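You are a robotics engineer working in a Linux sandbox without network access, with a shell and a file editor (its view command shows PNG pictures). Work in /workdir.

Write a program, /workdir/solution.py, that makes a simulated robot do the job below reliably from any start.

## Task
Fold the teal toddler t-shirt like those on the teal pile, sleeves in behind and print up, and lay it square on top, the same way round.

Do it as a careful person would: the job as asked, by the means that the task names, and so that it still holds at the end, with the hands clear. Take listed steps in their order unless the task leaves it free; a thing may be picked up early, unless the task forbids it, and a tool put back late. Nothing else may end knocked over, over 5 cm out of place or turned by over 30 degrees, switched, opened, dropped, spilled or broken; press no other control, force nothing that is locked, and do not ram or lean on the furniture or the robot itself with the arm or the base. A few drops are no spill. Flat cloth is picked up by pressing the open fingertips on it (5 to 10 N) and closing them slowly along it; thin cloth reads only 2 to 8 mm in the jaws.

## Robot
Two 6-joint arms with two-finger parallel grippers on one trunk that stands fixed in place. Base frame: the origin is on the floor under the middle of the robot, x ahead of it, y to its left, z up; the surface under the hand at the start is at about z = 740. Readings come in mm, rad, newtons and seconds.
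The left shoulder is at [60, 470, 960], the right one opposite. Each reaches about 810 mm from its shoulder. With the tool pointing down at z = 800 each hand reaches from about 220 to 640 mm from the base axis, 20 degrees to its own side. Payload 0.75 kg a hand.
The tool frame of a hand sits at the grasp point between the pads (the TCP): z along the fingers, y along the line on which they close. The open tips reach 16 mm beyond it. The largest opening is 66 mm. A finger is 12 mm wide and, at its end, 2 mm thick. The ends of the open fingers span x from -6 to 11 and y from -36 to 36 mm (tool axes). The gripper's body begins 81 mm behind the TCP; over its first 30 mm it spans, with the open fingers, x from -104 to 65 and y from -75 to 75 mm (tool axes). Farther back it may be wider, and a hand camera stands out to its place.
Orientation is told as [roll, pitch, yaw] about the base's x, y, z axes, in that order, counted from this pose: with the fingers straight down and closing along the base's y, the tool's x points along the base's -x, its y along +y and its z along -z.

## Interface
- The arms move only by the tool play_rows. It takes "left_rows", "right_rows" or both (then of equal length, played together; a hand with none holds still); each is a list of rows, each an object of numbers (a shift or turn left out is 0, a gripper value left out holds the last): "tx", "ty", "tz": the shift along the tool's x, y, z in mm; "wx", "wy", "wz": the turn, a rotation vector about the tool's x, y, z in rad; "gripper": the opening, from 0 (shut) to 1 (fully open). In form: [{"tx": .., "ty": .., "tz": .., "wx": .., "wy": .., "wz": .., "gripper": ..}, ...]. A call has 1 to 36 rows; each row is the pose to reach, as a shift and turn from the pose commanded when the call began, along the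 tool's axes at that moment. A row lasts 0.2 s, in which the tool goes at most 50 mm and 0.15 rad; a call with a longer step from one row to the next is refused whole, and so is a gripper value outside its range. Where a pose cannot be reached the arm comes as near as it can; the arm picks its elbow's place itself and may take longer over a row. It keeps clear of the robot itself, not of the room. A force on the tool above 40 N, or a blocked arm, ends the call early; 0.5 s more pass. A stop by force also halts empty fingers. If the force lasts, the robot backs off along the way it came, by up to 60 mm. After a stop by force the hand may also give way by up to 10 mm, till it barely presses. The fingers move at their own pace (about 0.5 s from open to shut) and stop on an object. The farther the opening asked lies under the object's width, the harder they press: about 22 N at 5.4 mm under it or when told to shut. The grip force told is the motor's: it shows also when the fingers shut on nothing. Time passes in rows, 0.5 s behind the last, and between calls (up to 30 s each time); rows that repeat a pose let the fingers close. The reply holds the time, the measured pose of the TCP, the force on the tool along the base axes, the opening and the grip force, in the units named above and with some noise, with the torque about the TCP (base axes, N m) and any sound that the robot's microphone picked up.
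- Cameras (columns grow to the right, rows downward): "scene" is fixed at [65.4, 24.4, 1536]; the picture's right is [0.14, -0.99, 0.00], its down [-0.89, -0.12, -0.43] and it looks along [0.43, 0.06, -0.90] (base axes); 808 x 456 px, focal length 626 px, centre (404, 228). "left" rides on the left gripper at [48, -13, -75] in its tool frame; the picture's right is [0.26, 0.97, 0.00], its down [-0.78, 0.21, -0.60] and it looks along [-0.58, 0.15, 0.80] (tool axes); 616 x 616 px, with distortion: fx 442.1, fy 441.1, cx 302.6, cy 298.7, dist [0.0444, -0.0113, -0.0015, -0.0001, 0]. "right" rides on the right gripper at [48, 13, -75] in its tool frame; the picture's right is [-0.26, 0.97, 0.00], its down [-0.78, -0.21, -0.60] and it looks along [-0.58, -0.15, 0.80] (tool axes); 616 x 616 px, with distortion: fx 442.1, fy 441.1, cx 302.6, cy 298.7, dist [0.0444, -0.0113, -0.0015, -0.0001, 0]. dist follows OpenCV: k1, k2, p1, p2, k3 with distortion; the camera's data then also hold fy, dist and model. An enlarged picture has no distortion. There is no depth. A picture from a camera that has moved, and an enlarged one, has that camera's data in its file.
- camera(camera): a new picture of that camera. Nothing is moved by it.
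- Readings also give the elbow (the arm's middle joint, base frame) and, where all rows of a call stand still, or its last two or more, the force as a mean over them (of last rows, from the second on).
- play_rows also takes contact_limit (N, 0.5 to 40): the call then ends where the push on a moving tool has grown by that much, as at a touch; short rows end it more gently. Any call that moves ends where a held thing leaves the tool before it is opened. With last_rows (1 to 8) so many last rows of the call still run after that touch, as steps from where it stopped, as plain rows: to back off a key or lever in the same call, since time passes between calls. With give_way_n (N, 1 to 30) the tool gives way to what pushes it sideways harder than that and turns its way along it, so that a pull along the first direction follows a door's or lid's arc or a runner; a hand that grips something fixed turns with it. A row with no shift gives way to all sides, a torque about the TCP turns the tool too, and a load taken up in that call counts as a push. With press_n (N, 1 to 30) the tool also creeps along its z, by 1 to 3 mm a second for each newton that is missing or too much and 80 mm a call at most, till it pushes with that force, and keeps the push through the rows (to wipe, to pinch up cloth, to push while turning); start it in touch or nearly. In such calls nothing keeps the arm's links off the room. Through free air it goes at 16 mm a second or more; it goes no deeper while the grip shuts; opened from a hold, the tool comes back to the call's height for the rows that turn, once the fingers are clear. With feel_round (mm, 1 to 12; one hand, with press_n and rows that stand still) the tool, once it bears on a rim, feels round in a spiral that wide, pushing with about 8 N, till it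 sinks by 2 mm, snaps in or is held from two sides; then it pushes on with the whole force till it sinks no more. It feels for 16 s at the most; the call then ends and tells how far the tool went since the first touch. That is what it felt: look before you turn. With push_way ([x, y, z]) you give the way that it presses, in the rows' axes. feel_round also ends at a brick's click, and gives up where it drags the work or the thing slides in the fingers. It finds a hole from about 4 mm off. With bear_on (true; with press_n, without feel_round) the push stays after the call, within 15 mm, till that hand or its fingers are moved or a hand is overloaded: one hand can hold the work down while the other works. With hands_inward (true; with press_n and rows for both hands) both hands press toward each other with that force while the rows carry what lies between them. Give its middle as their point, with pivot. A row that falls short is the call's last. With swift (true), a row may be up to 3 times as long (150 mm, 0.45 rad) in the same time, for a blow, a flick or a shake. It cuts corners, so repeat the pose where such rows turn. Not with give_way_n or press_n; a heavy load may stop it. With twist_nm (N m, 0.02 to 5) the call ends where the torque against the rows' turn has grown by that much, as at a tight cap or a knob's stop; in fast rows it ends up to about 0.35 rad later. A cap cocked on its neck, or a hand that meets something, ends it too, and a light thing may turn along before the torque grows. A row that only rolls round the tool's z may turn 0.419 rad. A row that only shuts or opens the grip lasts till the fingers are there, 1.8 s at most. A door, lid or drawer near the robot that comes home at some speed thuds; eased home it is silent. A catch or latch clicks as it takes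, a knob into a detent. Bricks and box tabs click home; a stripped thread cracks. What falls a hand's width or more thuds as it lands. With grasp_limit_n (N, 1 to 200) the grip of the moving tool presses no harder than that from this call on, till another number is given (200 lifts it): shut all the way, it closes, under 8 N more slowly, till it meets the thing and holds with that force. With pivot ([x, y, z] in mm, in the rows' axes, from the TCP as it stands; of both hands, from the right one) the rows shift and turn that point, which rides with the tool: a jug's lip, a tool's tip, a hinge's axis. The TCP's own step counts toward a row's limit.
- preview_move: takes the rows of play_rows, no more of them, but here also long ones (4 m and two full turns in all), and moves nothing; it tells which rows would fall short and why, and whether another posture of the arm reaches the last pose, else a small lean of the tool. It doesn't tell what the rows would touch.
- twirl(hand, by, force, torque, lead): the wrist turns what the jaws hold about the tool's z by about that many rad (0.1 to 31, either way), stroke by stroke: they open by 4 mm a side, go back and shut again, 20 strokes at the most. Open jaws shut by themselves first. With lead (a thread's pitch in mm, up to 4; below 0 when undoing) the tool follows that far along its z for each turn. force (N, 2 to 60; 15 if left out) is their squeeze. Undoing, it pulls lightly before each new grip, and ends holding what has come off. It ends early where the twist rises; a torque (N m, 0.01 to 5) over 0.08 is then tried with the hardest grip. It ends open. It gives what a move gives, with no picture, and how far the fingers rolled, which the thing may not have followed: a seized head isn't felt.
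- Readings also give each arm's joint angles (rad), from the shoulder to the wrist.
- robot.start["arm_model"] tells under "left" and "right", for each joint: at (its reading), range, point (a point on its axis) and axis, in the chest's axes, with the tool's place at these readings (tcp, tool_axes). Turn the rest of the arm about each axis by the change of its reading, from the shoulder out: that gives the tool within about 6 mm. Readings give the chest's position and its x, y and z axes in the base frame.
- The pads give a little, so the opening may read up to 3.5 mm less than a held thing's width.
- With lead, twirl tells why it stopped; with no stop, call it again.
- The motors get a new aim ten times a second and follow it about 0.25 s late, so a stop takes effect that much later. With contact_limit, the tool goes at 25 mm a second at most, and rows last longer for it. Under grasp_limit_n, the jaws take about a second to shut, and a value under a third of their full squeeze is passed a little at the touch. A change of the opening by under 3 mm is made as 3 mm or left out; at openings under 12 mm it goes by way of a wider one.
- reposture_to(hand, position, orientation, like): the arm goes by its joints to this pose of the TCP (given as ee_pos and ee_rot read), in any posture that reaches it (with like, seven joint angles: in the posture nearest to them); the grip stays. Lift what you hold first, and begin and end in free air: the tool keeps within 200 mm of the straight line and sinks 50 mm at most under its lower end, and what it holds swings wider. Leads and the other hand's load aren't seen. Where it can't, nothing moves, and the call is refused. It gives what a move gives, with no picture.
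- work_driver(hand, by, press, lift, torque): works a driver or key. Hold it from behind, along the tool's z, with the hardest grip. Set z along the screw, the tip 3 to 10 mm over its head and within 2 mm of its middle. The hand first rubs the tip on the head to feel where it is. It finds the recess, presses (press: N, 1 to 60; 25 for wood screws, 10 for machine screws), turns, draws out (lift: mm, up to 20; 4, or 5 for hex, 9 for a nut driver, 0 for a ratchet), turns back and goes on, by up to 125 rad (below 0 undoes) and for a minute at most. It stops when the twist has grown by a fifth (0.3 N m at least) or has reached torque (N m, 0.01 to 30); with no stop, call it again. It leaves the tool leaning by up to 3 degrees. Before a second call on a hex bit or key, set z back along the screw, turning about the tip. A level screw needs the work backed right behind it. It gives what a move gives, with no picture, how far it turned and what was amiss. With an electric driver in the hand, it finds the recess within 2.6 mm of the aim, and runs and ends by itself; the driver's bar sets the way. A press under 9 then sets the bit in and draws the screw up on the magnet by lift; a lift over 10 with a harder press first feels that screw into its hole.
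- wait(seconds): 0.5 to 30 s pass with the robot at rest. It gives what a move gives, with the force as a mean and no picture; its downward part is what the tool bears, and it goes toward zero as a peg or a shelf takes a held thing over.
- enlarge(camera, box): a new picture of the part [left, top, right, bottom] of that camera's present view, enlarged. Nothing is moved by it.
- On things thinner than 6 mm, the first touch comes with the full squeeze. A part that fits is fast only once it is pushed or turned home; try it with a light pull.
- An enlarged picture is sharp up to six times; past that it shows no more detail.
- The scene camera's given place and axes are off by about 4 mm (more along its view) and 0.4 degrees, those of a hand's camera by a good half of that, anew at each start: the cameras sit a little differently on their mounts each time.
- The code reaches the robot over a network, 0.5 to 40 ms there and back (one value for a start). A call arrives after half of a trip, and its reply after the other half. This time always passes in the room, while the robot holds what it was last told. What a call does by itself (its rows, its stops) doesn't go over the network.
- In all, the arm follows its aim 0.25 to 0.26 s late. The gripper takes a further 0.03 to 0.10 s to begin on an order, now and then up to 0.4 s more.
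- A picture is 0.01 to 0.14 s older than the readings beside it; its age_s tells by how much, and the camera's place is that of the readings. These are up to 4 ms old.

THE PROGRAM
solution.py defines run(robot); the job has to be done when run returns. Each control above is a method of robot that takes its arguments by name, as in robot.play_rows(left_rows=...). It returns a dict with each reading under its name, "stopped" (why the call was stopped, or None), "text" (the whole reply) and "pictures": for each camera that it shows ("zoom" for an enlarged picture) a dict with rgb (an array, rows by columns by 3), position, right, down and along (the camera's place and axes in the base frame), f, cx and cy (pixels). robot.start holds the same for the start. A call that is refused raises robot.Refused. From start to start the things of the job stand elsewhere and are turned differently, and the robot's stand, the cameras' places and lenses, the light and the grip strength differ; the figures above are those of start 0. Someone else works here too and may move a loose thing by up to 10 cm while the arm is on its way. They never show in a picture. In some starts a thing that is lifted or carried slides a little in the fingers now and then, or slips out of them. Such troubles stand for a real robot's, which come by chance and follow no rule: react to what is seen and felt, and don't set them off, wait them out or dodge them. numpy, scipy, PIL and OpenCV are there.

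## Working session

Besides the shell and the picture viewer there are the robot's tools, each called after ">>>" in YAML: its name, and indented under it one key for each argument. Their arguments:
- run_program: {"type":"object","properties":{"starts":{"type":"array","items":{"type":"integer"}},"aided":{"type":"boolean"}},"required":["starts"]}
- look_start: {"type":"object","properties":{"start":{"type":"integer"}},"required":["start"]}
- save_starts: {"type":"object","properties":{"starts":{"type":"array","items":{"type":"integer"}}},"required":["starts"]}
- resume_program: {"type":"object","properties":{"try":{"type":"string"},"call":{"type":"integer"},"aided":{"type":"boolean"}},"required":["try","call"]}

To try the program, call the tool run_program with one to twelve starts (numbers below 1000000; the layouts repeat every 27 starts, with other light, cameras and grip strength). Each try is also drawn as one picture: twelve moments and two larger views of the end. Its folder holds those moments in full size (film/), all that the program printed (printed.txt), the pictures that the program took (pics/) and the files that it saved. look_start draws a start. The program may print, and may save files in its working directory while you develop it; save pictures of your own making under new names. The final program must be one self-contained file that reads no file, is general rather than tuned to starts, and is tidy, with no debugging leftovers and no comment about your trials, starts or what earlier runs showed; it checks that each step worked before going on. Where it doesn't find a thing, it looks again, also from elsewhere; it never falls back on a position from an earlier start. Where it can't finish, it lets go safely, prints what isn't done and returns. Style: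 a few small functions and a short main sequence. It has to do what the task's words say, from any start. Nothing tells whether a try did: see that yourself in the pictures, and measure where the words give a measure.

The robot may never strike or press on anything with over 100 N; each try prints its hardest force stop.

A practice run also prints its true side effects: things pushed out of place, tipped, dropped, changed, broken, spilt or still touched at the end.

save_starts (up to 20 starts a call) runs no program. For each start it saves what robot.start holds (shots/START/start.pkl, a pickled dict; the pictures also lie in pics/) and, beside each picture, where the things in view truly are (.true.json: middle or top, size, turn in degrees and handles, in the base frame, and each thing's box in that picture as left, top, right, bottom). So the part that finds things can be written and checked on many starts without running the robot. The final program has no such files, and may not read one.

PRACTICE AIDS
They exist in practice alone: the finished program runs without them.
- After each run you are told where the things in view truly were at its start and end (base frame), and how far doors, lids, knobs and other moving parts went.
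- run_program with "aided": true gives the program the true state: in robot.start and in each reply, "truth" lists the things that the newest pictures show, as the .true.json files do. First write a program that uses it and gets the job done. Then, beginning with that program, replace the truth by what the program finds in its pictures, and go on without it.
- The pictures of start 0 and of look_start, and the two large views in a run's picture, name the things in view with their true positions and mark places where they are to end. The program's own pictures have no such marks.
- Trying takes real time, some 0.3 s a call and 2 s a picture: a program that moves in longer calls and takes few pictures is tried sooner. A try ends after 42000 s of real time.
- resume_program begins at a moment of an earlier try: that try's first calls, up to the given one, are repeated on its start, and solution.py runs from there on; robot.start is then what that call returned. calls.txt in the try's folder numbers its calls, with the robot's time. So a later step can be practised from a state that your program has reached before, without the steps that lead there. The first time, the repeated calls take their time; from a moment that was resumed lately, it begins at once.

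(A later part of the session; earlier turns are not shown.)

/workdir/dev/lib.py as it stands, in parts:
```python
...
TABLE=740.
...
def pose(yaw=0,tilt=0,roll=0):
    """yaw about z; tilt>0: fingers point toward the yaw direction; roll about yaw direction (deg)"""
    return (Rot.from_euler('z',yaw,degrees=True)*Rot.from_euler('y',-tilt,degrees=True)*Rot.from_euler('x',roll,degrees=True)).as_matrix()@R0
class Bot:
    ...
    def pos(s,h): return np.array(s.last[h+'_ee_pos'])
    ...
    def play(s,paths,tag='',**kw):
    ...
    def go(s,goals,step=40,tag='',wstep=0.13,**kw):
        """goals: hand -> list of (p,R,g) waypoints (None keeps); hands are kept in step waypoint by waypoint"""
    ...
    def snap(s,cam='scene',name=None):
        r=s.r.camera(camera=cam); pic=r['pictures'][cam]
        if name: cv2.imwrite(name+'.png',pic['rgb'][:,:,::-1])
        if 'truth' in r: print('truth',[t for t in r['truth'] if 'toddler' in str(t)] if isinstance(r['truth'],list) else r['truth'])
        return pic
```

>>> run_program:
  starts: [0]
  aided: true

```text
start 0: the program ran to its end; ended at 28 s after 16 calls; force stops 0; side effects: none; picture: runs/004_start0/film.png
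truly, at the start (base frame, mm): teal toddler t-shirt middle [439.0, 89.0, 742.0], its own corners (two of the hem, then the upper outer ends) [[215.0, -33.0, 742.0], [256.0, 265.0, 743.0], [570.0, 303.0, 743.0], [508.0, -153.0, 743.0]], the middle of its top edge [617.0, 64.0, 742.0], 100% lying open; folded teal t-shirt middle [377.0, -301.0, 770.0], turned -104.0 degrees; folded teal t-shirt middle [381.0, -298.0, 750.0], turned -107.0 degrees
truly, at the end (base frame, mm): teal toddler t-shirt middle [436.0, 69.0, 745.0], its own corners (two of the hem, then the upper outer ends) [[221.0, -29.0, 742.0], [249.0, 203.0, 746.0], [482.0, 115.0, 758.0], [514.0, -143.0, 742.0]], the middle of its top edge [617.0, 77.0, 742.0], 79% lying open; folded teal t-shirt middle [377.0, -301.0, 770.0], turned -104.0 degrees; folded teal t-shirt middle [381.0, -298.0, 750.0], turned -107.0 degrees
top_z': 759.0, 'own_corners': [[221.0, -29.0, 742.0], [258.0, 270.0, 742.0], [547.0, 293.0, 745.0], [513.0, -144.0, 742.0]], 'lies_open': 1.0, 'neck': [618.0, 75.0, 742.0]}]
lift t=19.0 left cmd=[520. 235. 830.] pos=[510.5, 240.3, 797.4] rot=[0.025, 0.051, 0.004] F=[-2.0, 0.8, -7.6] gap=3.9 gf=4.9 stop=None
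truth [{'name': 'teal toddler t-shirt', 'centre': [439.0, 94.0, 746.0], 'corners': [[221.0, -29.0, 742.0], [514.0, -143.0, 742.0], [563.0, 258.0, 767.0], [258.0, 270.0, 742.0]], 'top_z': 800.0, 'own_corners': [[221.0, -29.0, 742.0], [258.0, 270.0, 742.0], [520.0, 281.0, 782.0], [514.0, -143.0, 742.0]], 'lies_open': 1.0, 'neck': [616.0, 78.0, 742.0]}]
truth [{'name': 'teal toddler t-shirt', 'centre': [439.0, 94.0, 746.0], 'corners': [[221.0, -29.0, 742.0], [514.0, -143.0, 742.0], [562.0, 258.0, 766.0], [258.0, 270.0, 742.0]], 'top_z': 800.0, 'own_corners': [[221.0, -29.0, 742.0], [258.0, 270.0, 742.0], [520.0, 281.0, 782.0], [514.0, -143.0, 742.0]], 'lies_open': 1.0, 'neck': [616.0, 78.0, 742.0]}]
over t=22.4 left cmd=[490.  60. 775.] pos=[487.2, 64.4, 764.0] rot=[0.01, 0.012, 0.002] F=[-20.4, 20.3, 3.6] gap=4.3 gf=5.6 stop=None
truth [{'name': 'teal toddler t-shirt', 'centre': [435.0, 68.0, 745.0], 'corners': [[221.0, -29.0, 742.0], [514.0, -143.0, 742.0], [635.0, 127.0, 742.0], [255.0, 218.0, 754.0]], 'top_z': 773.0, 'own_corners': [[221.0, -29.0, 742.0], [249.0, 202.0, 746.0], [480.0, 100.0, 762.0], [514.0, -143.0, 742.0]], 'lies_open': 0.78, 'neck': [616.0, 77.0, 742.0]}]
truth [{'name': 'teal toddler t-shirt', 'centre': [435.0, 68.0, 745.0], 'corners': [[221.0, -29.0, 742.0], [514.0, -143.0, 742.0], [635.0, 127.0, 742.0], [255.0, 218.0, 754.0]], 'top_z': 773.0, 'own_corners': [[221.0, -29.0, 742.0], [249.0, 202.0, 746.0], [480.0, 100.0, 762.0], [514.0, -143.0, 742.0]], 'lies_open': 0.78, 'neck': [616.0, 77.0, 742.0]}]
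rel t=24.7 left cmd=[490.  60. 850.] pos=[483.0, 64.5, 812.5] rot=[0.044, 0.045, 0.002] F=[-3.9, 3.2, -6.1] gap=33.1 gf=0.1 stop=None
park t=27.6 left cmd=[330. 480. 950.] pos=[331.0, 475.7, 943.2] rot=[0.0, 0.019, -0.003] F=[10.8, -0.1, -1.2] gap=65.9 gf=0.0 stop=None
truth [{'name': 'teal toddler t-shirt', 'centre': [436.0, 69.0, 745.0], 'corners': [[221.0, -29.0, 742.0], [514.0, -143.0, 742.0], [636.0, 125.0, 742.0], [255.0, 221.0, 750.0]], 'top_z': 774.0, 'own_corners': [[221.0, -29.0, 742.0], [249.0, 203.0, 746.0], [482.0, 115.0, 758.0], [514.0, -143.0, 742.0]], 'lies_open': 0.79, 'neck': [617.0, 77.0, 742.0]}]
260.57751846313477
```

```bash
cd /workdir; ls -R runs/004_start0; cat runs/004_start0/calls.txt | cut -c1-200; grep -v '^truth' runs/004_start0/printed.txt | cut -c1-400
```

```text
runs/004_start0:
calls.txt
film
film.png
l0.png
l1.png
l2.png
l3.png
pics
printed.txt
s0.png
s1.png
s2.png
s3.png
solution.py

runs/004_start0/film:
00_0s.png
01_3s.png
02_3s.png
03_8s.png
04_17s.png
05_19s.png
06_19s.png
07_23s.png
08_28s.png
09_28s.png
10_28s.png
11_28s.png

runs/004_start0/pics:
000_left.json
000_left.png
000_right.json
000_right.png
000_scene.json
000_scene.png
002_scene.json
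002_scene.png
006_left.json
006_left.png
009_left.json
009_left.png
011_left.json
011_left.png
012_scene.json
012_scene.png
014_left.json
014_left.png
015_scene.json
015_scene.png
019_scene.json
019_scene.png
1 3.0 s play_rows
2 3.0 s camera
3 5.3 s play_rows
4 8.1 s play_rows
5 8.1 s camera
6 17.3 s play_rows
7 17.3 s camera
8 19.0 s play_rows
9 19.1 s camera
10 19.1 s camera
11 22.4 s play_rows
12 22.5 s camera
13 22.5 s camera
14 24.7 s play_rows
15 27.6 s play_rows
16 27.7 s camera
[{'name': 'teal toddler t-shirt', 'centre': [439.0, 89.0, 742.0], 'corners': [[215.0, -33.0, 742.0], [508.0, -153.0, 743.0], [570.0, 303.0, 743.0], [256.0, 265.0, 743.0]], 'top_z': 748.0, 'own_corners': [[215.0, -33.0, 742.0], [256.0, 265.0, 743.0], [570.0, 303.0, 743.0], [508.0, -153.0, 743.0]], 'lies_open': 1.0, 'neck': [617.0, 64.0, 742.0]}, {'name': 'folded teal t-shirt', 'centre': [377.0, -30
park t=3.0 left cmd=[330. 480. 950.] pos=[330.1, 476.7, 946.6] rot=[-0.009, 0.014, -0.002] F=[11.3, -0.1, 0.8] gap=65.9 gf=0.0 stop=None
park t=3.0 right cmd=[ 330. -560.  980.] pos=[326.2, -556.5, 976.9] rot=[0.017, 0.003, 0.001] F=[-8.8, 1.8, -1.1] gap=65.9 gf=0.0 stop=None
clock: 3.0
left_ee_pos: [330.1, 476.7, 946.6]
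left_ee_rot: [-0.009, 0.014, -0.002]
left_contact_force: [11.3, -0.1, 0.8]
left_ft_torque: [0.08, 0.35, -0.02]
left_finger_gap: 65.9
left_gripper_force: 0.0
left_joint angles: [-0.031, -0.202, 0.0, 2.183, 0.009, 1.176, -0.037]
left_elbow: [58.0, 470.0, 1265.9]
right_ee_pos: [326.2, -556.5, 976.9]
right_ee_rot: [0.017, 0.003, 0.001]
right_contact_force: [-8.8, 1.8, -1.1]
right_ft_torque: [0.05, 0.3, 0.02]
right_finger_gap: 65.9
right_gripper_force: 0.0
right_joint angles: [-0.325, -0.211, 0.0, 2.084, 0.014, 1.279, -0.33]
right_elbow: [55.9, -469.0, 1265.9]
left joints allow a turn about the tool's z of: [2.967, -2.967]
right joints allow a turn about the tool's z of: [3.316, -2.618]
chest position: [0.0, 0.1, 959.9]
chest axes: [[1.0, 0.0, 0.0], [0.0, 1.0, 0.0], [0.0, 0.0, 1.0]] ['stopped', 'text', 'clock', 'left_ee_pos', 'left_ee_rot', 'left_contact_force', 'left_ft_torque', 'left_finger_gap', 'left_gripper_force', 'left_joint angles', 'left_elbow', 'right_ee_pos', 'right_ee_rot', 'right_contact_force', 'right_ft_torque', 'right_finger_gap', 'right_gripper_force', 'right_joint angles', 'right_elbow', "left j
above t=5.3 left cmd=[520. 255. 800.] pos=[518.3, 256.0, 802.6] rot=[-0.007, -0.002, 0.002] F=[-14.1, 7.4, 0.1] gap=65.9 gf=0.0 stop=None
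down t=8.1 left cmd=[520.2 255.1 758.9] pos=[520.2, 255.1, 758.9] rot=[-0.002, 0.003, 0.005] F=[-7.5, 2.9, 0.9] gap=65.9 gf=0.1 stop=stopped in row 6 (left hand): the force on the tool changed by as much as was asked; the commanded pose now lies on the row's line, as far along as the tool got
clock: 8.1
left_ee_pos: [520.2, 255.1, 758.9]
left_ee_rot: [-0.002, 0.003, 0.005]
left_contact_force: [-7.5, 2.9, 0.9]
left_ft_torque: [-0.11, -0.33, 0.05]
left_finger_gap: 65.9
left_gripper_force: 0.1
left_joint angles: [0.436, 0.808, 0.0, 1.346, 0.005, 0.99, 0.436]
left_elbow: [294.0, 360.8, 1124.0]
right_ee_pos: [327.1, -558.4, 977.2]
right_ee_rot: [0.021, 0.0, -0.002]
right_contact_force: [0.5, 0.7, -0.6]
right_ft_torque: [-0.12, -0.06, -0.04]
right_finger_gap: 65.9
right_gripper_force: 0.1
right_joint angles: [-0.333, -0.208, 0.0, 2.079, 0.019, 1.279, -0.339]
right_elbow: [55.9, -469.0, 1265.9]
left joints allow a turn about the tool's z of: [3.491, -2.618]
chest position: [0.0, 0.1, 959.9]
chest axes: [[1.0, 0.0, 0.0], [0.0, 1.0, 0.0], [0.0, 0.0, 1.0]]
stopped in row 6 (left hand): the force on the tool changed by as much as was asked; the commanded pose now lies on the row's line, as far along as the tool got
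pinch t=17.3 left cmd=[520.2 255.1 758.9] pos=[525.5, 252.4, 756.7] rot=[-0.014, -0.016, 0.0] F=[-8.2, 4.5, 11.1] gap=4.7 gf=6.2 stop=None
clock: 17.3
left_ee_pos: [525.5, 252.4, 756.7]
left_ee_rot: [-0.014, -0.016, 0.0]
left_contact_force: [-8.2, 4.5, 11.1]
left_mean force: [-8.08, 4.24, 10.57]
left_ft_torque: [-0.12, -0.13, -0.01]
left_finger_gap: 4.7
left_gripper_force: 6.2
left_joint angles: [0.435, 0.819, 0.0, 1.335, 0.009, 0.969, 0.429]
left_elbow: [295.1, 360.9, 1122.1]
right_ee_pos: [327.2, -558.6, 977.7]
right_ee_rot: [0.021, 0.0, -0.002]
right_contact_force: [-0.6, -0.1, -1.5]
right_mean force: [-0.44, 0.45, -0.55]
right_ft_torque: [-0.07, -0.03, 0.04]
right_finger_gap: 65.9
right_gripper_force: 0.1
right_joint angles: [-0.333, -0.208, 0.0, 2.079, 0.021, 1.279, -0.339]
right_elbow: [55.9, -469.0, 1265.9]
left joints allow a turn about the tool's z of: [3.491, -2.618]
chest position: [-0.2, 0.1, 959.9]
chest axes: [[1.0, 0.0, 0.0002], [0.0, 1.0, 0.0001], [-0.0002, -0.0001, 1.0]]
lift t=19.0 left cmd=[520. 235. 830.] pos=[510.5, 240.3, 797.4] rot=[0.025, 0.051, 0.004] F=[-2.0, 0.8, -7.6] gap=3.9 gf=4.9 stop=None
over t=22.4 left cmd=[490.  60. 775.] pos=[487.2, 64.4, 764.0] rot=[0.01, 0.012, 0.002] F=[-20.4, 20.3, 3.6] gap=4.3 gf=5.6 stop=None
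rel t=24.7 left cmd=[490.  60. 850.] pos=[483.0, 64.5, 812.5] rot=[0.044, 0.045, 0.002] F=[-3.9, 3.2, -6.1] gap=33.1 gf=0.1 stop=None
park t=27.6 left cmd=[330. 480. 950.] pos=[331.0, 475.7, 943.2] rot=[0.0, 0.019, -0.003] F=[10.8, -0.1, -1.2] gap=65.9 gf=0.0 stop=None
260.57751846313477
```

View /workdir/runs/004_start0/film.png

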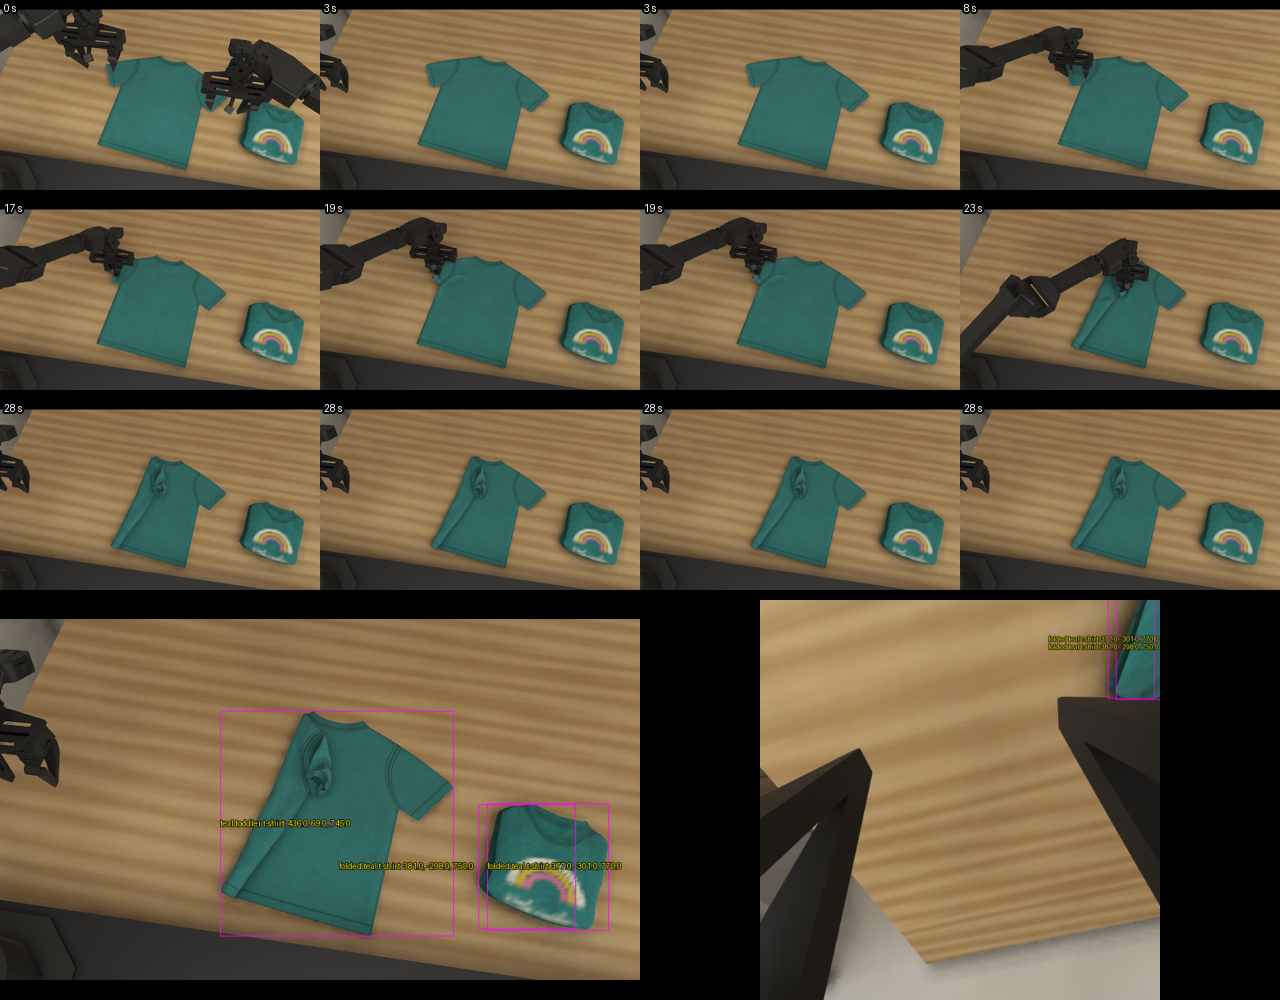

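```bash
cd /workdir/runs/004_start0; python3 -c "
import cv2,numpy as np
a=np.hstack([cv2.imread(f'l{i}.png') for i in range(3)])
b=np.hstack([cv2.imread('l3.png'),cv2.resize(cv2.imread('s2.png')[80:400,220:540],(616,616),interpolation=cv2.INTER_CUBIC),cv2.resize(cv2.imread('s3.png')[90:410,240:560],(616,616),interpolation=cv2.INTER_CUBIC)])
cv2.imwrite('/workdir/m.png',np.vstack([a,b]))
"; grep '^truth' printed.txt | cut -c1-400
```

```text
truth [{'name': 'teal toddler t-shirt', 'centre': [439.0, 89.0, 742.0], 'corners': [[215.0, -33.0, 742.0], [508.0, -153.0, 743.0], [570.0, 303.0, 743.0], [256.0, 265.0, 743.0]], 'top_z': 748.0, 'own_corners': [[215.0, -33.0, 742.0], [256.0, 265.0, 743.0], [570.0, 303.0, 743.0], [508.0, -153.0, 743.0]], 'lies_open': 1.0, 'neck': [617.0, 64.0, 742.0]}]
truth [{'name': 'teal toddler t-shirt', 'centre': [439.0, 89.0, 742.0], 'corners': [[215.0, -33.0, 742.0], [508.0, -153.0, 743.0], [569.0, 303.0, 743.0], [256.0, 265.0, 743.0]], 'top_z': 748.0, 'own_corners': [[215.0, -33.0, 742.0], [256.0, 265.0, 743.0], [569.0, 303.0, 743.0], [508.0, -153.0, 743.0]], 'lies_open': 1.0, 'neck': [617.0, 64.0, 742.0]}]
truth [{'name': 'teal toddler t-shirt', 'centre': [441.0, 95.0, 743.0], 'corners': [[221.0, -29.0, 742.0], [513.0, -144.0, 742.0], [578.0, 272.0, 743.0], [258.0, 270.0, 742.0]], 'top_z': 759.0, 'own_corners': [[221.0, -29.0, 742.0], [258.0, 270.0, 742.0], [547.0, 293.0, 745.0], [513.0, -144.0, 742.0]], 'lies_open': 1.0, 'neck': [618.0, 75.0, 742.0]}]
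truth [{'name': 'teal toddler t-shirt', 'centre': [439.0, 94.0, 746.0], 'corners': [[221.0, -29.0, 742.0], [514.0, -143.0, 742.0], [563.0, 258.0, 767.0], [258.0, 270.0, 742.0]], 'top_z': 800.0, 'own_corners': [[221.0, -29.0, 742.0], [258.0, 270.0, 742.0], [520.0, 281.0, 782.0], [514.0, -143.0, 742.0]], 'lies_open': 1.0, 'neck': [616.0, 78.0, 742.0]}]
truth [{'name': 'teal toddler t-shirt', 'centre': [439.0, 94.0, 746.0], 'corners': [[221.0, -29.0, 742.0], [514.0, -143.0, 742.0], [562.0, 258.0, 766.0], [258.0, 270.0, 742.0]], 'top_z': 800.0, 'own_corners': [[221.0, -29.0, 742.0], [258.0, 270.0, 742.0], [520.0, 281.0, 782.0], [514.0, -143.0, 742.0]], 'lies_open': 1.0, 'neck': [616.0, 78.0, 742.0]}]
truth [{'name': 'teal toddler t-shirt', 'centre': [435.0, 68.0, 745.0], 'corners': [[221.0, -29.0, 742.0], [514.0, -143.0, 742.0], [635.0, 127.0, 742.0], [255.0, 218.0, 754.0]], 'top_z': 773.0, 'own_corners': [[221.0, -29.0, 742.0], [249.0, 202.0, 746.0], [480.0, 100.0, 762.0], [514.0, -143.0, 742.0]], 'lies_open': 0.78, 'neck': [616.0, 77.0, 742.0]}]
truth [{'name': 'teal toddler t-shirt', 'centre': [435.0, 68.0, 745.0], 'corners': [[221.0, -29.0, 742.0], [514.0, -143.0, 742.0], [635.0, 127.0, 742.0], [255.0, 218.0, 754.0]], 'top_z': 773.0, 'own_corners': [[221.0, -29.0, 742.0], [249.0, 202.0, 746.0], [480.0, 100.0, 762.0], [514.0, -143.0, 742.0]], 'lies_open': 0.78, 'neck': [616.0, 77.0, 742.0]}]
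truth [{'name': 'teal toddler t-shirt', 'centre': [436.0, 69.0, 745.0], 'corners': [[221.0, -29.0, 742.0], [514.0, -143.0, 742.0], [636.0, 125.0, 742.0], [255.0, 221.0, 750.0]], 'top_z': 774.0, 'own_corners': [[221.0, -29.0, 742.0], [249.0, 203.0, 746.0], [482.0, 115.0, 758.0], [514.0, -143.0, 742.0]], 'lies_open': 0.79, 'neck': [617.0, 77.0, 742.0]}]
```

View /workdir/m.png

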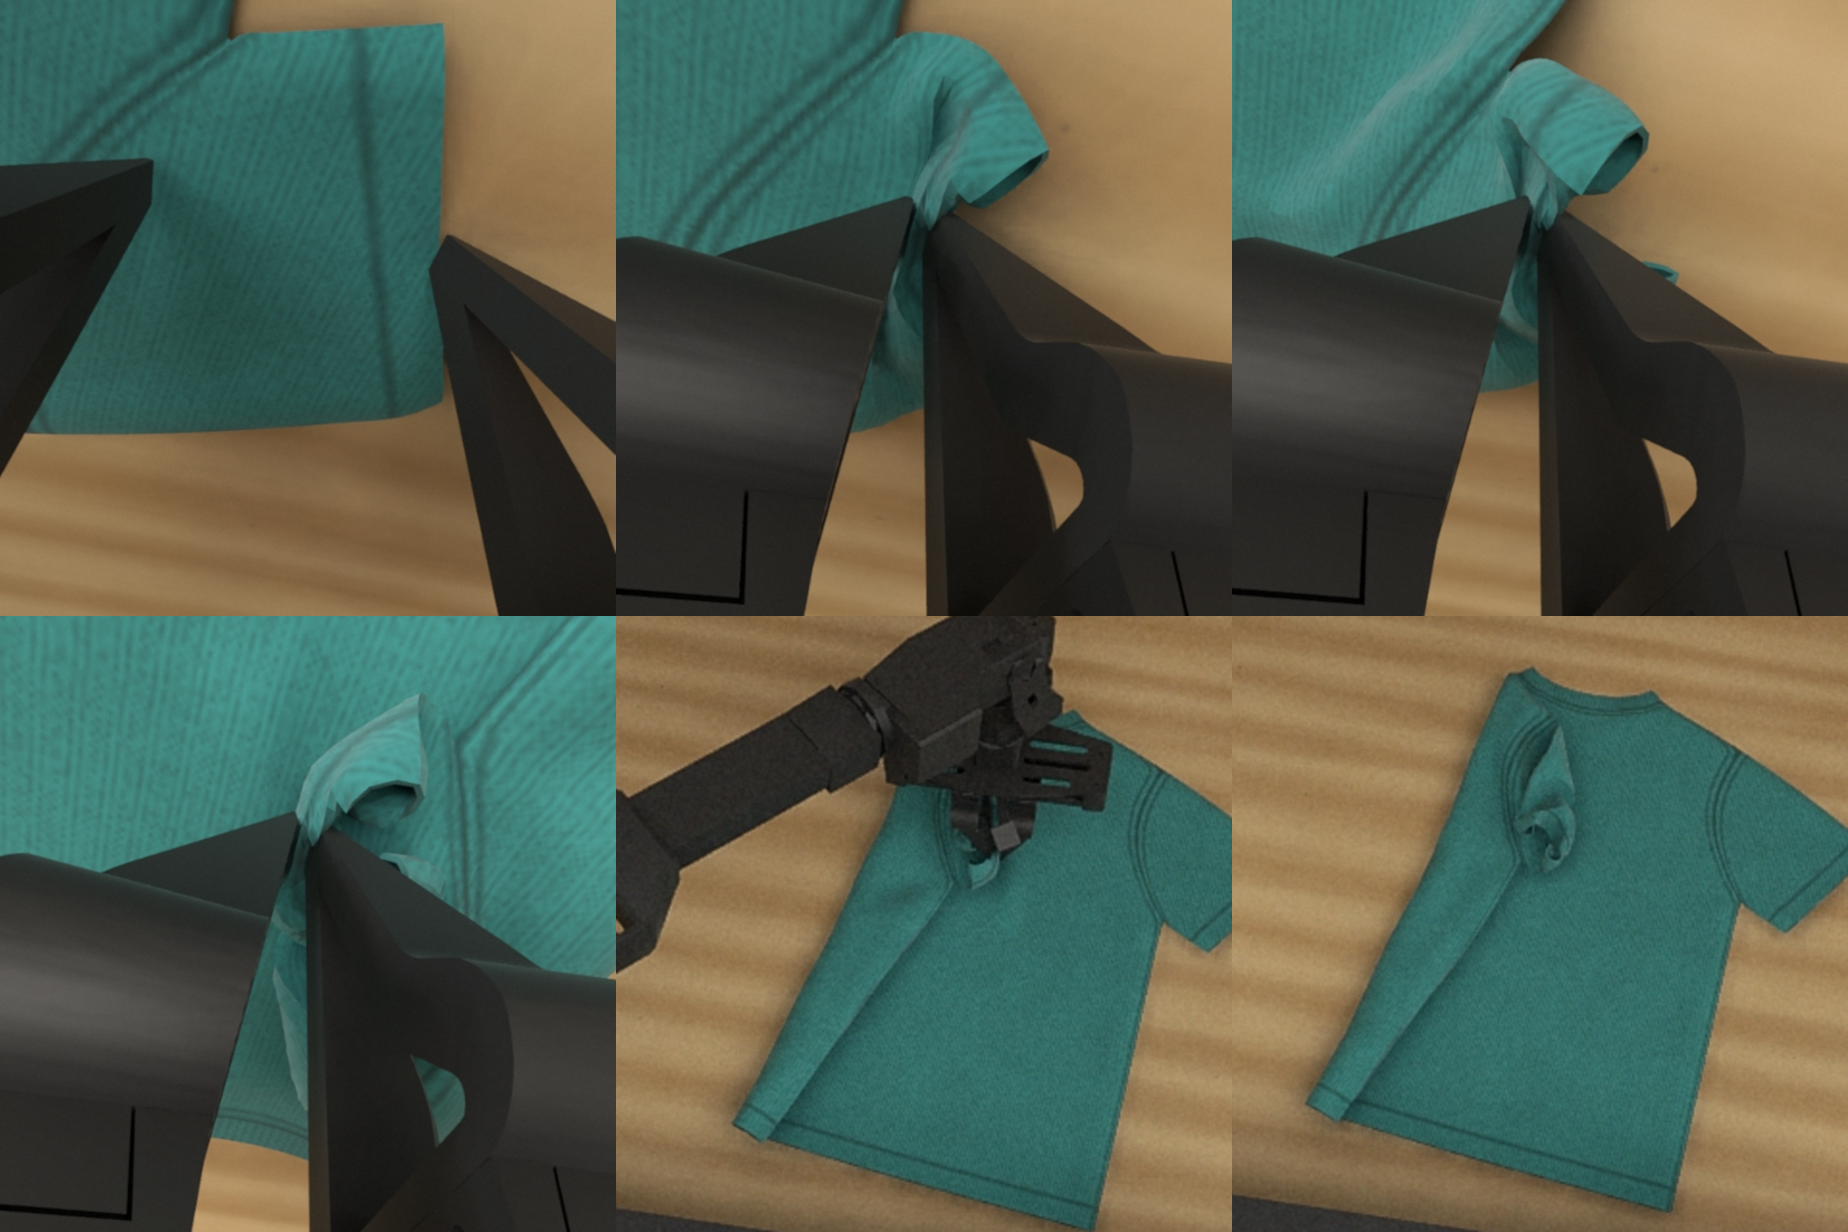

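```bash
cd /workdir; cat > dev/vis.py <<'EOF'
import numpy as np, cv2, json
def load(path):
    pic=json.load(open(path[:-4]+'.json'))
    for k in('position','right','down','along'): pic[k]=np.array(pic[k],float)
    pic['rgb']=cv2.imread(path)[:,:,::-1].copy()
    return pic
def project(pic,P):
    d=np.asarray(P,float)-pic['position']
    z=np.maximum(d@pic['along'],1e-3); x=d@pic['right']/z; y=d@pic['down']/z
    if 'dist' in pic:
        k1,k2,p1,p2,k3=pic['dist']; r=np.minimum(x*x+y*y,2.5); s=1+k1*r+k2*r*r+k3*r**3
        x,y=x*s+2*p1*x*y+p2*(r+2*x*x),y*s+p1*(r+2*y*y)+2*p2*x*y
    return np.stack([pic['cx']+pic['f']*x,pic['cy']+pic.get('fy',pic['f'])*y],-1)
def top(pic,z=742,x=(720,140),y=(450,-680),res=1):
    X,Y=np.meshgrid(np.arange(x[0],x[1],-res),np.arange(y[0],y[1],-res),indexing='ij')
    uv=project(pic,np.stack([X,Y,np.full(X.shape,z)],-1)).astype(np.float32)-0.5
    return cv2.remap(pic['rgb'],uv[...,0],uv[...,1],cv2.INTER_CUBIC)
def local(pic,o,yaw,z=742,u=(450,-50),v=(260,-260),res=1,grid=True):
    U,V=np.meshgrid(np.arange(u[0],u[1],-res),np.arange(v[0],v[1],-res),indexing='ij')
    c,s=np.cos(yaw),np.sin(yaw)
    uv=project(pic,np.stack([o[0]+c*U-s*V,o[1]+s*U+c*V,np.full(U.shape,z)],-1)).astype(np.float32)-0.5
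    im=cv2.remap(pic['rgb'],uv[...,0],uv[...,1],cv2.INTER_CUBIC)
    if grid:
        for a in range(-500,500,50):
            r=int((u[0]-a)/res); q=int((v[0]-a)/res)
            cv2.line(im,(0,r),(8,r),(255,255,0),1); cv2.putText(im,str(a),(10,r+4),0,0.35,(255,255,0))
            cv2.line(im,(q,0),(q,8),(255,255,0),1); cv2.putText(im,str(a),(q-10,20),0,0.35,(255,255,0))
        for a in(-90,0,90):
            q=int((v[0]-a)/res); im[::4,q]=(255,0,255)
    return im
def save(im,name='/workdir/m.png'): cv2.imwrite(name,np.ascontiguousarray(im[:,:,::-1]))
EOF
cd dev; python3 -c "
from vis import *
p=load('../runs/004_start0/pics/002_scene.png'); q=load('../runs/004_start0/pics/019_scene.png')
yaw=np.arctan2(64-116,617-235.5)
a=local(p,(235.5,116),yaw,res=0.6); b=local(q,(235.5,116),yaw,res=0.6)
save(np.hstack([a,b]))
"
```

```text
(no output)
```

View /workdir/m.png

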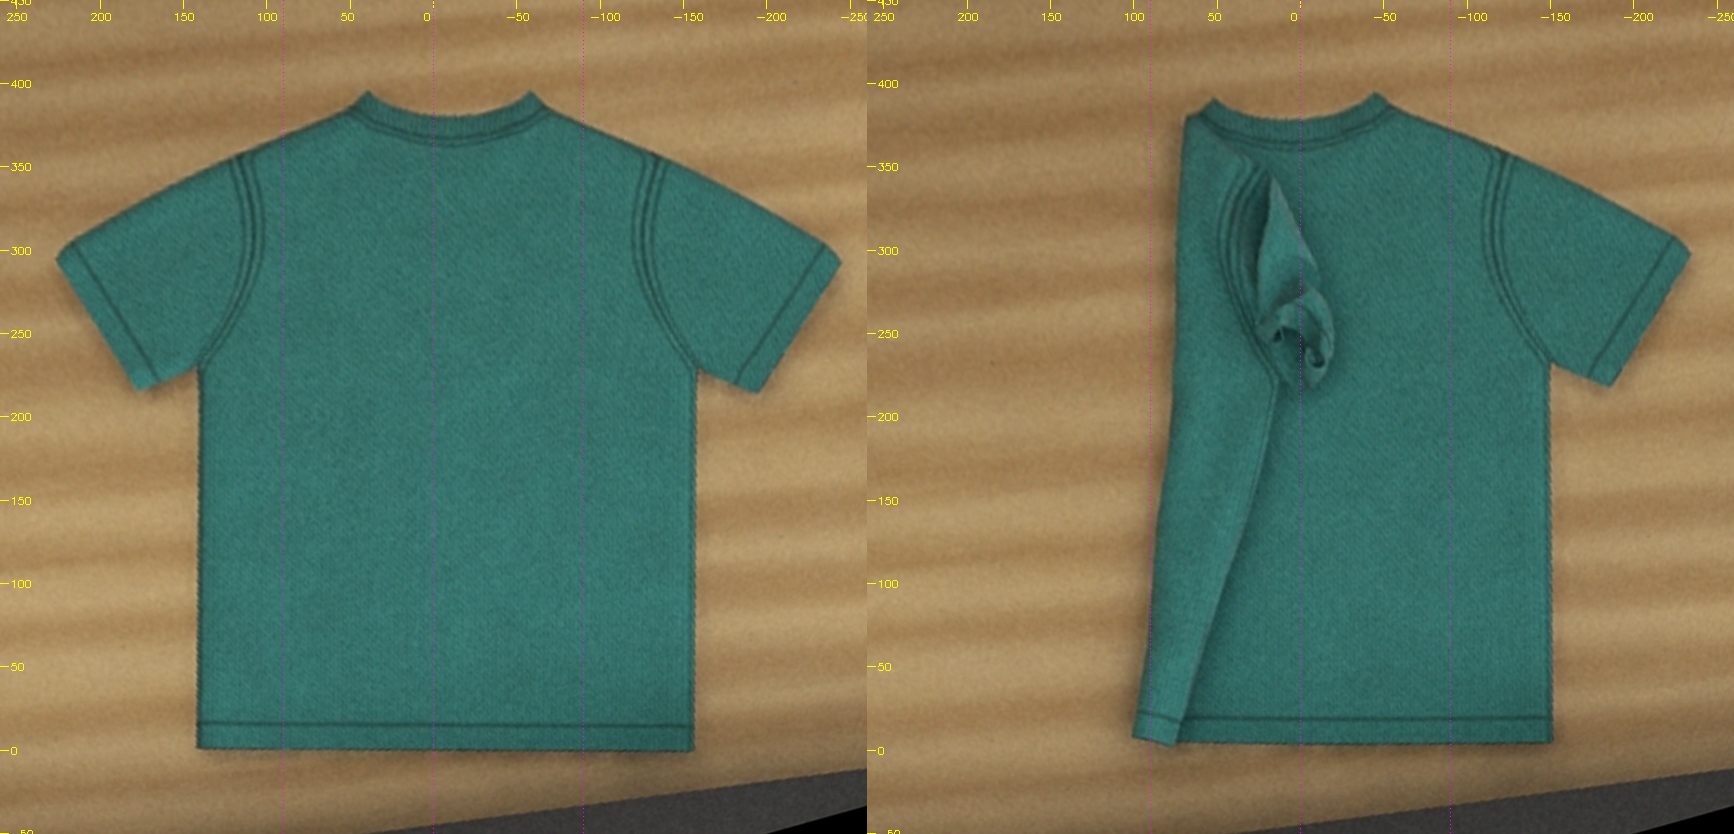

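```bash
cd /workdir; python3 - <<'EOF'
s=open('dev/lib.py').read()
s=s.replace("""        if 'truth' in r: print('truth',[t for t in r['truth'] if 'toddler' in str(t)] if isinstance(r['truth'],list) else r['truth'])
""","""        for t in r.get('truth',[]):
            if 'toddler' in t['name']:
                s.shirt=t
                if cam=='scene': print('truth',name,t['own_corners'],t['neck'],t['top_z'])
""")
s+='''
class Frame:
    def __init__(s,o,yaw): s.o=np.array(o[:2],float); s.yaw=yaw
    def at(s,u,v,z=0):
        c,n=np.cos(np.radians(s.yaw)),np.sin(np.radians(s.yaw))
        return np.array([s.o[0]+c*u-n*v,s.o[1]+n*u+c*v,TABLE+16+z])
def true_frame(t):
    c=np.array(t['own_corners']);h=(c[0]+c[1])/2;d=np.array(t['neck'])-h
    return Frame(h,np.degrees(np.arctan2(d[1],d[0])))
SH={'left':np.array([60,470,960.]),'right':np.array([60,-470,960.])}
def reach(h,p,R): return np.linalg.norm(p-200*R[:,2]-SH[h])
def lean_to_reach(h,p,R,lim=585):
    d=p-SH[h]; d[2]=0; d/=np.linalg.norm(d); ax=np.cross(d,[0,0,1.])
    for a in range(0,50):
        Q=Rot.from_rotvec(ax*np.radians(a)).as_matrix()@R
        if reach(h,p,Q)<=lim: break
    return Q
UP=np.array([0,0,1.])
'''
open('dev/lib.py','w').write(s)
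EOF
cat > dev/e2.py <<'EOF'
def run(robot):
    b=Bot(robot); t=time.time()
    F=true_frame([x for x in robot.start['truth'] if 'toddler' in x['name']][0])
    h='left'; R=pose(F.yaw); c=F.at(205,0)
    b.go({h:[(c+[0,30,100],R,1),(c+20*UP,R,1)],'right':([330,-560,980],pose(0),1)},tag='above',step=45)
    for d in (0,8,16): b.go({h:(c-d*UP,R,1)},tag=f'press{d}',step=10)
    G=Frame([0,0],F.yaw+15); G.o=c[:2]+[10,70]-G.at(205,0)[:2]
    c2=G.at(205,0)
    b.go({h:(c2-16*UP,pose(G.yaw),1)},tag='slide',step=10)
    b.go({h:(c2+40*UP,pose(G.yaw),1)},tag='up',step=25)
    b.snap('scene','s0'); F=true_frame(b.shirt); print('want',G.o,G.yaw,'got',F.o,F.yaw)
    # cuff edge from (217,187) to (299,237); outward normal 31 deg toward the hem
    n=np.array([-0.52,0.854]); e=np.array([217,187])+22*np.array([0.854,0.52])
    op=36; m=e+n*(8-op/2)
    R=pose(F.yaw+31); p=F.at(*m)
    b.go({h:[(p+40*UP,R,op/66),(p+12*UP,R,op/66)]},tag='above')
    err=p+12*UP-b.pos(h); err[2]=0; p=p+err
    b.go({h:(p-12*UP,R,op/66)},tag='press',step=10)
    b.snap(h,'l0')
    q=p+(F.at(*(m-n*(op/2-3)))-F.at(*m))
    b.play({h:[(p+(q-p)*k-12*UP,R,g) for k,g in((.25,.75*op/66),(.5,.5*op/66),(.75,.25*op/66),(1,0),(1,0))]},tag='pinch')
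    b.snap(h,'l1')
    m=e-n*20
    way=[]
    for a in np.radians([30,60,90,120,150,172]):
        r=m[1]-90-5
        P=F.at(m[0]+15*a/np.pi,97+r*np.cos(a),r*np.sin(a)*0.8+6)
        way.append((P,lean_to_reach(h,P,pose(F.yaw+31-62*a/np.pi,0,20*a/np.pi)),0))
    b.go({h:way[:3]},tag='lift',step=25)
    b.snap(h,'l2');b.snap('scene','s1')
    b.go({h:way[3:]},tag='lay',step=25)
    b.snap(h,'l3');b.snap('scene','s2')
    P,R,_=way[-1]
    b.go({h:[(P,R,0.4),(P+[0,-15,20],R,0.4),(P+[0,-15,70],R,0.4),([330,400,950],pose(0),1)]},tag='rel',step=45)
    b.snap('scene','s3')
    print(time.time()-t)
EOF
cat dev/lib.py dev/e2.py > solution.py
```

```text
(no output)
```

>>> run_program:
  starts: [0,5]
  aided: true

```text
start 0: the program ran to its end; ended at 20 s after 20 calls; force stops 0; side effects: none; picture: runs/005_start0/film.png
truly, at the start (base frame, mm): teal toddler t-shirt middle [439.0, 89.0, 742.0], its own corners (two of the hem, then the upper outer ends) [[215.0, -33.0, 742.0], [256.0, 265.0, 743.0], [570.0, 303.0, 743.0], [508.0, -153.0, 743.0]], the middle of its top edge [617.0, 64.0, 742.0], 100% lying open; folded teal t-shirt middle [377.0, -301.0, 770.0], turned -104.0 degrees; folded teal t-shirt middle [381.0, -298.0, 750.0], turned -107.0 degrees
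truly, at the end (base frame, mm): teal toddler t-shirt middle [439.0, 133.0, 745.0], its own corners (two of the hem, then the upper outer ends) [[237.0, 4.0, 742.0], [268.0, 296.0, 747.0], [560.0, 150.0, 752.0], [531.0, -77.0, 742.0]], the middle of its top edge [615.0, 152.0, 742.0], 83% lying open; folded teal t-shirt middle [377.0, -301.0, 770.0], turned -104.0 degrees; folded teal t-shirt middle [381.0, -298.0, 750.0], turned -107.0 degrees
above t=3.2 left cmd=[438.6  88.3 776. ] pos=[440.4, 90.3, 779.9] rot=[0.002, 0.002, -0.134] F=[-12.5, 12.6, 2.7] gap=65.9 gf=0.0 stop=None
above t=3.2 right cmd=[ 330. -560.  980.] pos=[327.3, -559.1, 978.7] rot=[0.017, 0.0, -0.002] F=[-7.7, 2.4, -1.5] gap=65.9 gf=0.0 stop=None
press0 t=4.1 left cmd=[438.6  88.3 756. ] pos=[442.6, 87.1, 764.5] rot=[-0.007, -0.011, -0.133] F=[3.0, -1.6, 3.1] gap=65.9 gf=0.0 stop=None
press8 t=4.8 left cmd=[438.6  88.3 748. ] pos=[442.9, 86.8, 757.4] rot=[-0.009, -0.012, -0.133] F=[2.5, -2.5, 5.4] gap=65.9 gf=0.1 stop=None
press16 t=5.5 left cmd=[438.6  88.3 740. ] pos=[443.9, 85.8, 756.8] rot=[-0.012, -0.019, -0.127] F=[1.8, -1.3, 12.3] gap=65.9 gf=0.0 stop=None
slide t=7.7 left cmd=[448.6 158.3 740. ] pos=[451.8, 142.7, 757.2] rot=[-0.03, -0.023, 0.114] F=[9.9, -13.6, 14.4] gap=64.7 gf=0.2 stop=None
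up t=8.8 left cmd=[448.6 158.3 796. ] pos=[445.3, 157.3, 778.9] rot=[0.017, 0.017, 0.122] F=[10.1, -8.3, -6.0] gap=65.9 gf=0.0 stop=None
truth s0 [[239.0, 2.0, 742.0], [239.0, 303.0, 742.0], [549.0, 373.0, 742.0], [523.0, -82.0, 742.0]] [616.0, 142.0, 742.0] 749.0
want [245.25545888 132.48481991] 7.238185003884161 got [239.  152.5] -1.5953586241789097
above t=10.6 left cmd=[485.2 335.6 768. ] pos=[486.4, 330.5, 773.7] rot=[-0.014, -0.005, 0.508] F=[2.9, -0.9, 4.9] gap=36.3 gf=0.0 stop=None
press t=11.7 left cmd=[484.  340.7 744. ] pos=[488.8, 334.6, 756.0] rot=[-0.023, -0.01, 0.506] F=[-2.4, -0.4, 15.3] gap=36.3 gf=0.0 stop=None
pinch t=13.2 left cmd=[491.4 327.7 744. ] pos=[496.2, 326.9, 756.5] rot=[-0.019, -0.01, 0.518] F=[-8.0, 3.9, 13.3] gap=3.1 gf=22.5 stop=None
lift t=15.2 left cmd=[495.3 242.4 831.1] pos=[494.4, 243.4, 835.5] rot=[0.162, -0.002, -0.017] F=[-14.2, 9.8, 0.0] gap=3.1 gf=22.2 stop=None
truth s1 [[237.0, 5.0, 742.0], [239.0, 295.0, 764.0], [533.0, 287.0, 811.0], [531.0, -77.0, 742.0]] [615.0, 152.0, 742.0] 835.0
lay t=17.2 left cmd=[499.7 156.7 771.6] pos=[499.4, 159.5, 775.5] rot=[0.33, 0.002, -0.512] F=[-12.8, 12.9, 5.0] gap=3.1 gf=22.2 stop=None
truth s2 [[237.0, 4.0, 742.0], [268.0, 296.0, 747.0], [549.0, 176.0, 781.0], [531.0, -77.0, 742.0]] [615.0, 152.0, 742.0] 785.0
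rel t=20.4 left cmd=[330. 400. 950.] pos=[337.0, 396.3, 944.2] rot=[-0.003, 0.005, -0.007] F=[10.4, -3.1, -1.1] gap=65.9 gf=0.1 stop=None
truth s3 [[237.0, 4.0, 742.0], [268.0, 296.0, 747.0], [560.0, 150.0, 752.0], [531.0, -77.0, 742.0]] [615.0, 152.0, 742.0] 767.0
200.19672298431396

start 5: the program ran to its end; ended at 20 s after 20 calls; force stops 0; side effects: none; picture: runs/005_start5/film.png
truly, at the start (base frame, mm): teal toddler t-shirt middle [438.0, 49.0, 742.0], its own corners (two of the hem, then the upper outer ends) [[217.0, -77.0, 742.0], [251.0, 222.0, 742.0], [564.0, 267.0, 743.0], [512.0, -191.0, 743.0]], the middle of its top edge [617.0, 29.0, 742.0], 100% lying open; folded teal t-shirt middle [454.0, -430.0, 770.0], turned -81.0 degrees; folded teal t-shirt middle [459.0, -420.0, 750.0], turned -84.0 degrees
truly, at the end (base frame, mm): teal toddler t-shirt middle [449.0, 82.0, 745.0], its own corners (two of the hem, then the upper outer ends) [[265.0, -60.0, 742.0], [285.0, 225.0, 742.0], [560.0, 141.0, 761.0], [534.0, -116.0, 741.0]], the middle of its top edge [617.0, 112.0, 742.0], 78% lying open; folded teal t-shirt middle [454.0, -430.0, 770.0], turned -81.0 degrees; folded teal t-shirt middle [459.0, -420.0, 750.0], turned -84.0 degrees
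above t=2.8 left cmd=[437.7  49.4 776. ] pos=[438.3, 53.7, 778.7] rot=[0.004, 0.0, -0.115] F=[-13.3, 14.9, 3.2] gap=66.0 gf=0.1 stop=None
above t=2.8 right cmd=[ 330. -560.  980.] pos=[332.9, -556.1, 977.6] rot=[0.019, 0.009, -0.003] F=[4.1, -0.3, 1.3] gap=66.0 gf=0.0 stop=None
press0 t=3.7 left cmd=[437.7  49.4 756. ] pos=[440.8, 50.3, 761.0] rot=[0.0, -0.004, -0.113] F=[-13.3, 15.3, 5.4] gap=65.8 gf=0.0 stop=None
press8 t=4.4 left cmd=[437.7  49.4 748. ] pos=[442.9, 47.4, 760.4] rot=[-0.009, -0.012, -0.115] F=[-12.6, 13.9, 11.1] gap=65.5 gf=0.1 stop=None
press16 t=5.2 left cmd=[437.7  49.4 740. ] pos=[445.3, 44.5, 759.8] rot=[-0.019, -0.024, -0.115] F=[-4.9, 6.5, 13.8] gap=65.5 gf=0.1 stop=None
slide t=7.3 left cmd=[447.7 119.4 740. ] pos=[450.8, 102.5, 759.5] rot=[-0.04, -0.024, 0.132] F=[7.3, -13.8, 13.0] gap=65.2 gf=0.0 stop=None
up t=8.4 left cmd=[447.7 119.4 796. ] pos=[443.8, 121.9, 780.5] rot=[0.023, 0.023, 0.145] F=[7.5, -6.4, -5.8] gap=66.0 gf=0.0 stop=None
truth s0 [[267.0, -64.0, 742.0], [233.0, 235.0, 742.0], [536.0, 332.0, 742.0], [526.0, -118.0, 742.0]] [620.0, 106.0, 742.0] 764.0
want [244.95292026  88.99274588] 8.520282924428844 got [250.   85.5] 3.171253549385207
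above t=10.2 left cmd=[480.1 288.4 768. ] pos=[481.9, 285.1, 774.9] rot=[-0.016, -0.004, 0.592] F=[2.2, -1.6, 4.7] gap=36.1 gf=0.0 stop=None
press t=11.3 left cmd=[478.3 291.8 744. ] pos=[484.3, 285.2, 758.4] rot=[-0.028, -0.01, 0.595] F=[-1.4, -0.2, 15.2] gap=36.1 gf=0.4 stop=None
pinch t=12.9 left cmd=[486.8 279.4 744. ] pos=[492.4, 278.3, 758.4] rot=[-0.03, -0.012, 0.597] F=[-12.3, 6.9, 13.5] gap=3.8 gf=20.3 stop=None
lift t=14.9 left cmd=[497.9 196.4 831.1] pos=[497.5, 197.2, 835.4] rot=[0.166, -0.002, 0.063] F=[-15.2, 10.4, 0.4] gap=3.4 gf=20.4 stop=None
truth s1 [[265.0, -60.0, 742.0], [253.0, 240.0, 742.0], [547.0, 225.0, 802.0], [534.0, -116.0, 741.0]] [617.0, 113.0, 742.0] 834.0
lay t=16.7 left cmd=[509.5 111.4 771.6] pos=[511.1, 111.3, 776.7] rot=[0.312, -0.056, -0.424] F=[-2.5, 2.4, 3.7] gap=3.4 gf=19.8 stop=None
truth s2 [[265.0, -60.0, 742.0], [282.0, 229.0, 743.0], [559.0, 144.0, 757.0], [534.0, -116.0, 741.0]] [617.0, 112.0, 742.0] 777.0
rel t=20.2 left cmd=[330. 400. 950.] pos=[332.7, 397.7, 950.2] rot=[-0.004, 0.0, -0.005] F=[10.0, -3.3, -0.5] gap=66.0 gf=0.0 stop=None
truth s3 [[265.0, -60.0, 742.0], [285.0, 225.0, 742.0], [560.0, 141.0, 761.0], [534.0, -116.0, 741.0]] [617.0, 112.0, 742.0] 769.0
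201.22227597236633
```

```bash
cd /workdir; cat > dev/mont.py <<'EOF'
import sys,cv2,numpy as np
sys.path.insert(0,'/workdir/dev')
from vis import *
import glob
def sheet(run,names,cols=4,size=440,box=((700,180),(380,-140))):
    ims=[]
    sc=load(run+'/pics/000_scene.png') if glob.glob(run+'/pics/000_scene.png') else load(sorted(glob.glob(run+'/pics/*_scene.png'))[0])
    for n in names:
        im=cv2.imread(f'{run}/{n}.png')
        if im is None: im=np.zeros((size,size,3),np.uint8)
        im=im[:,:,::-1].copy()
        if im.shape[1]==808:
            sc['rgb']=im; im=top(sc,745,box[0],box[1],(box[0][0]-box[0][1])/size)
        else: im=im[::-1,::-1]
        im=cv2.resize(np.ascontiguousarray(im),(size,size),interpolation=cv2.INTER_AREA)
        cv2.putText(im,n,(5,18),0,0.6,(255,255,0),2); ims.append(im)
    while len(ims)%cols: ims.append(np.zeros_like(ims[0]))
    return np.vstack([np.hstack(ims[i:i+cols]) for i in range(0,len(ims),cols)])
if __name__=='__main__':
    runs=sys.argv[1].split(','); names=sys.argv[2].split(',')
    cols=int(sys.argv[3]) if len(sys.argv)>3 else 4; size=int(sys.argv[4]) if len(sys.argv)>4 else 400
    y0=int(sys.argv[5]) if len(sys.argv)>5 else 380
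    save(np.vstack([sheet('/workdir/runs/'+r,names,cols,size,((700,180),(y0,y0-520))) for r in runs]))
EOF
python3 dev/mont.py 005_start0,005_start5 s0,l0,l1,l2,s1,l3,s2,s3 4 380
```

```text
(no output)
```

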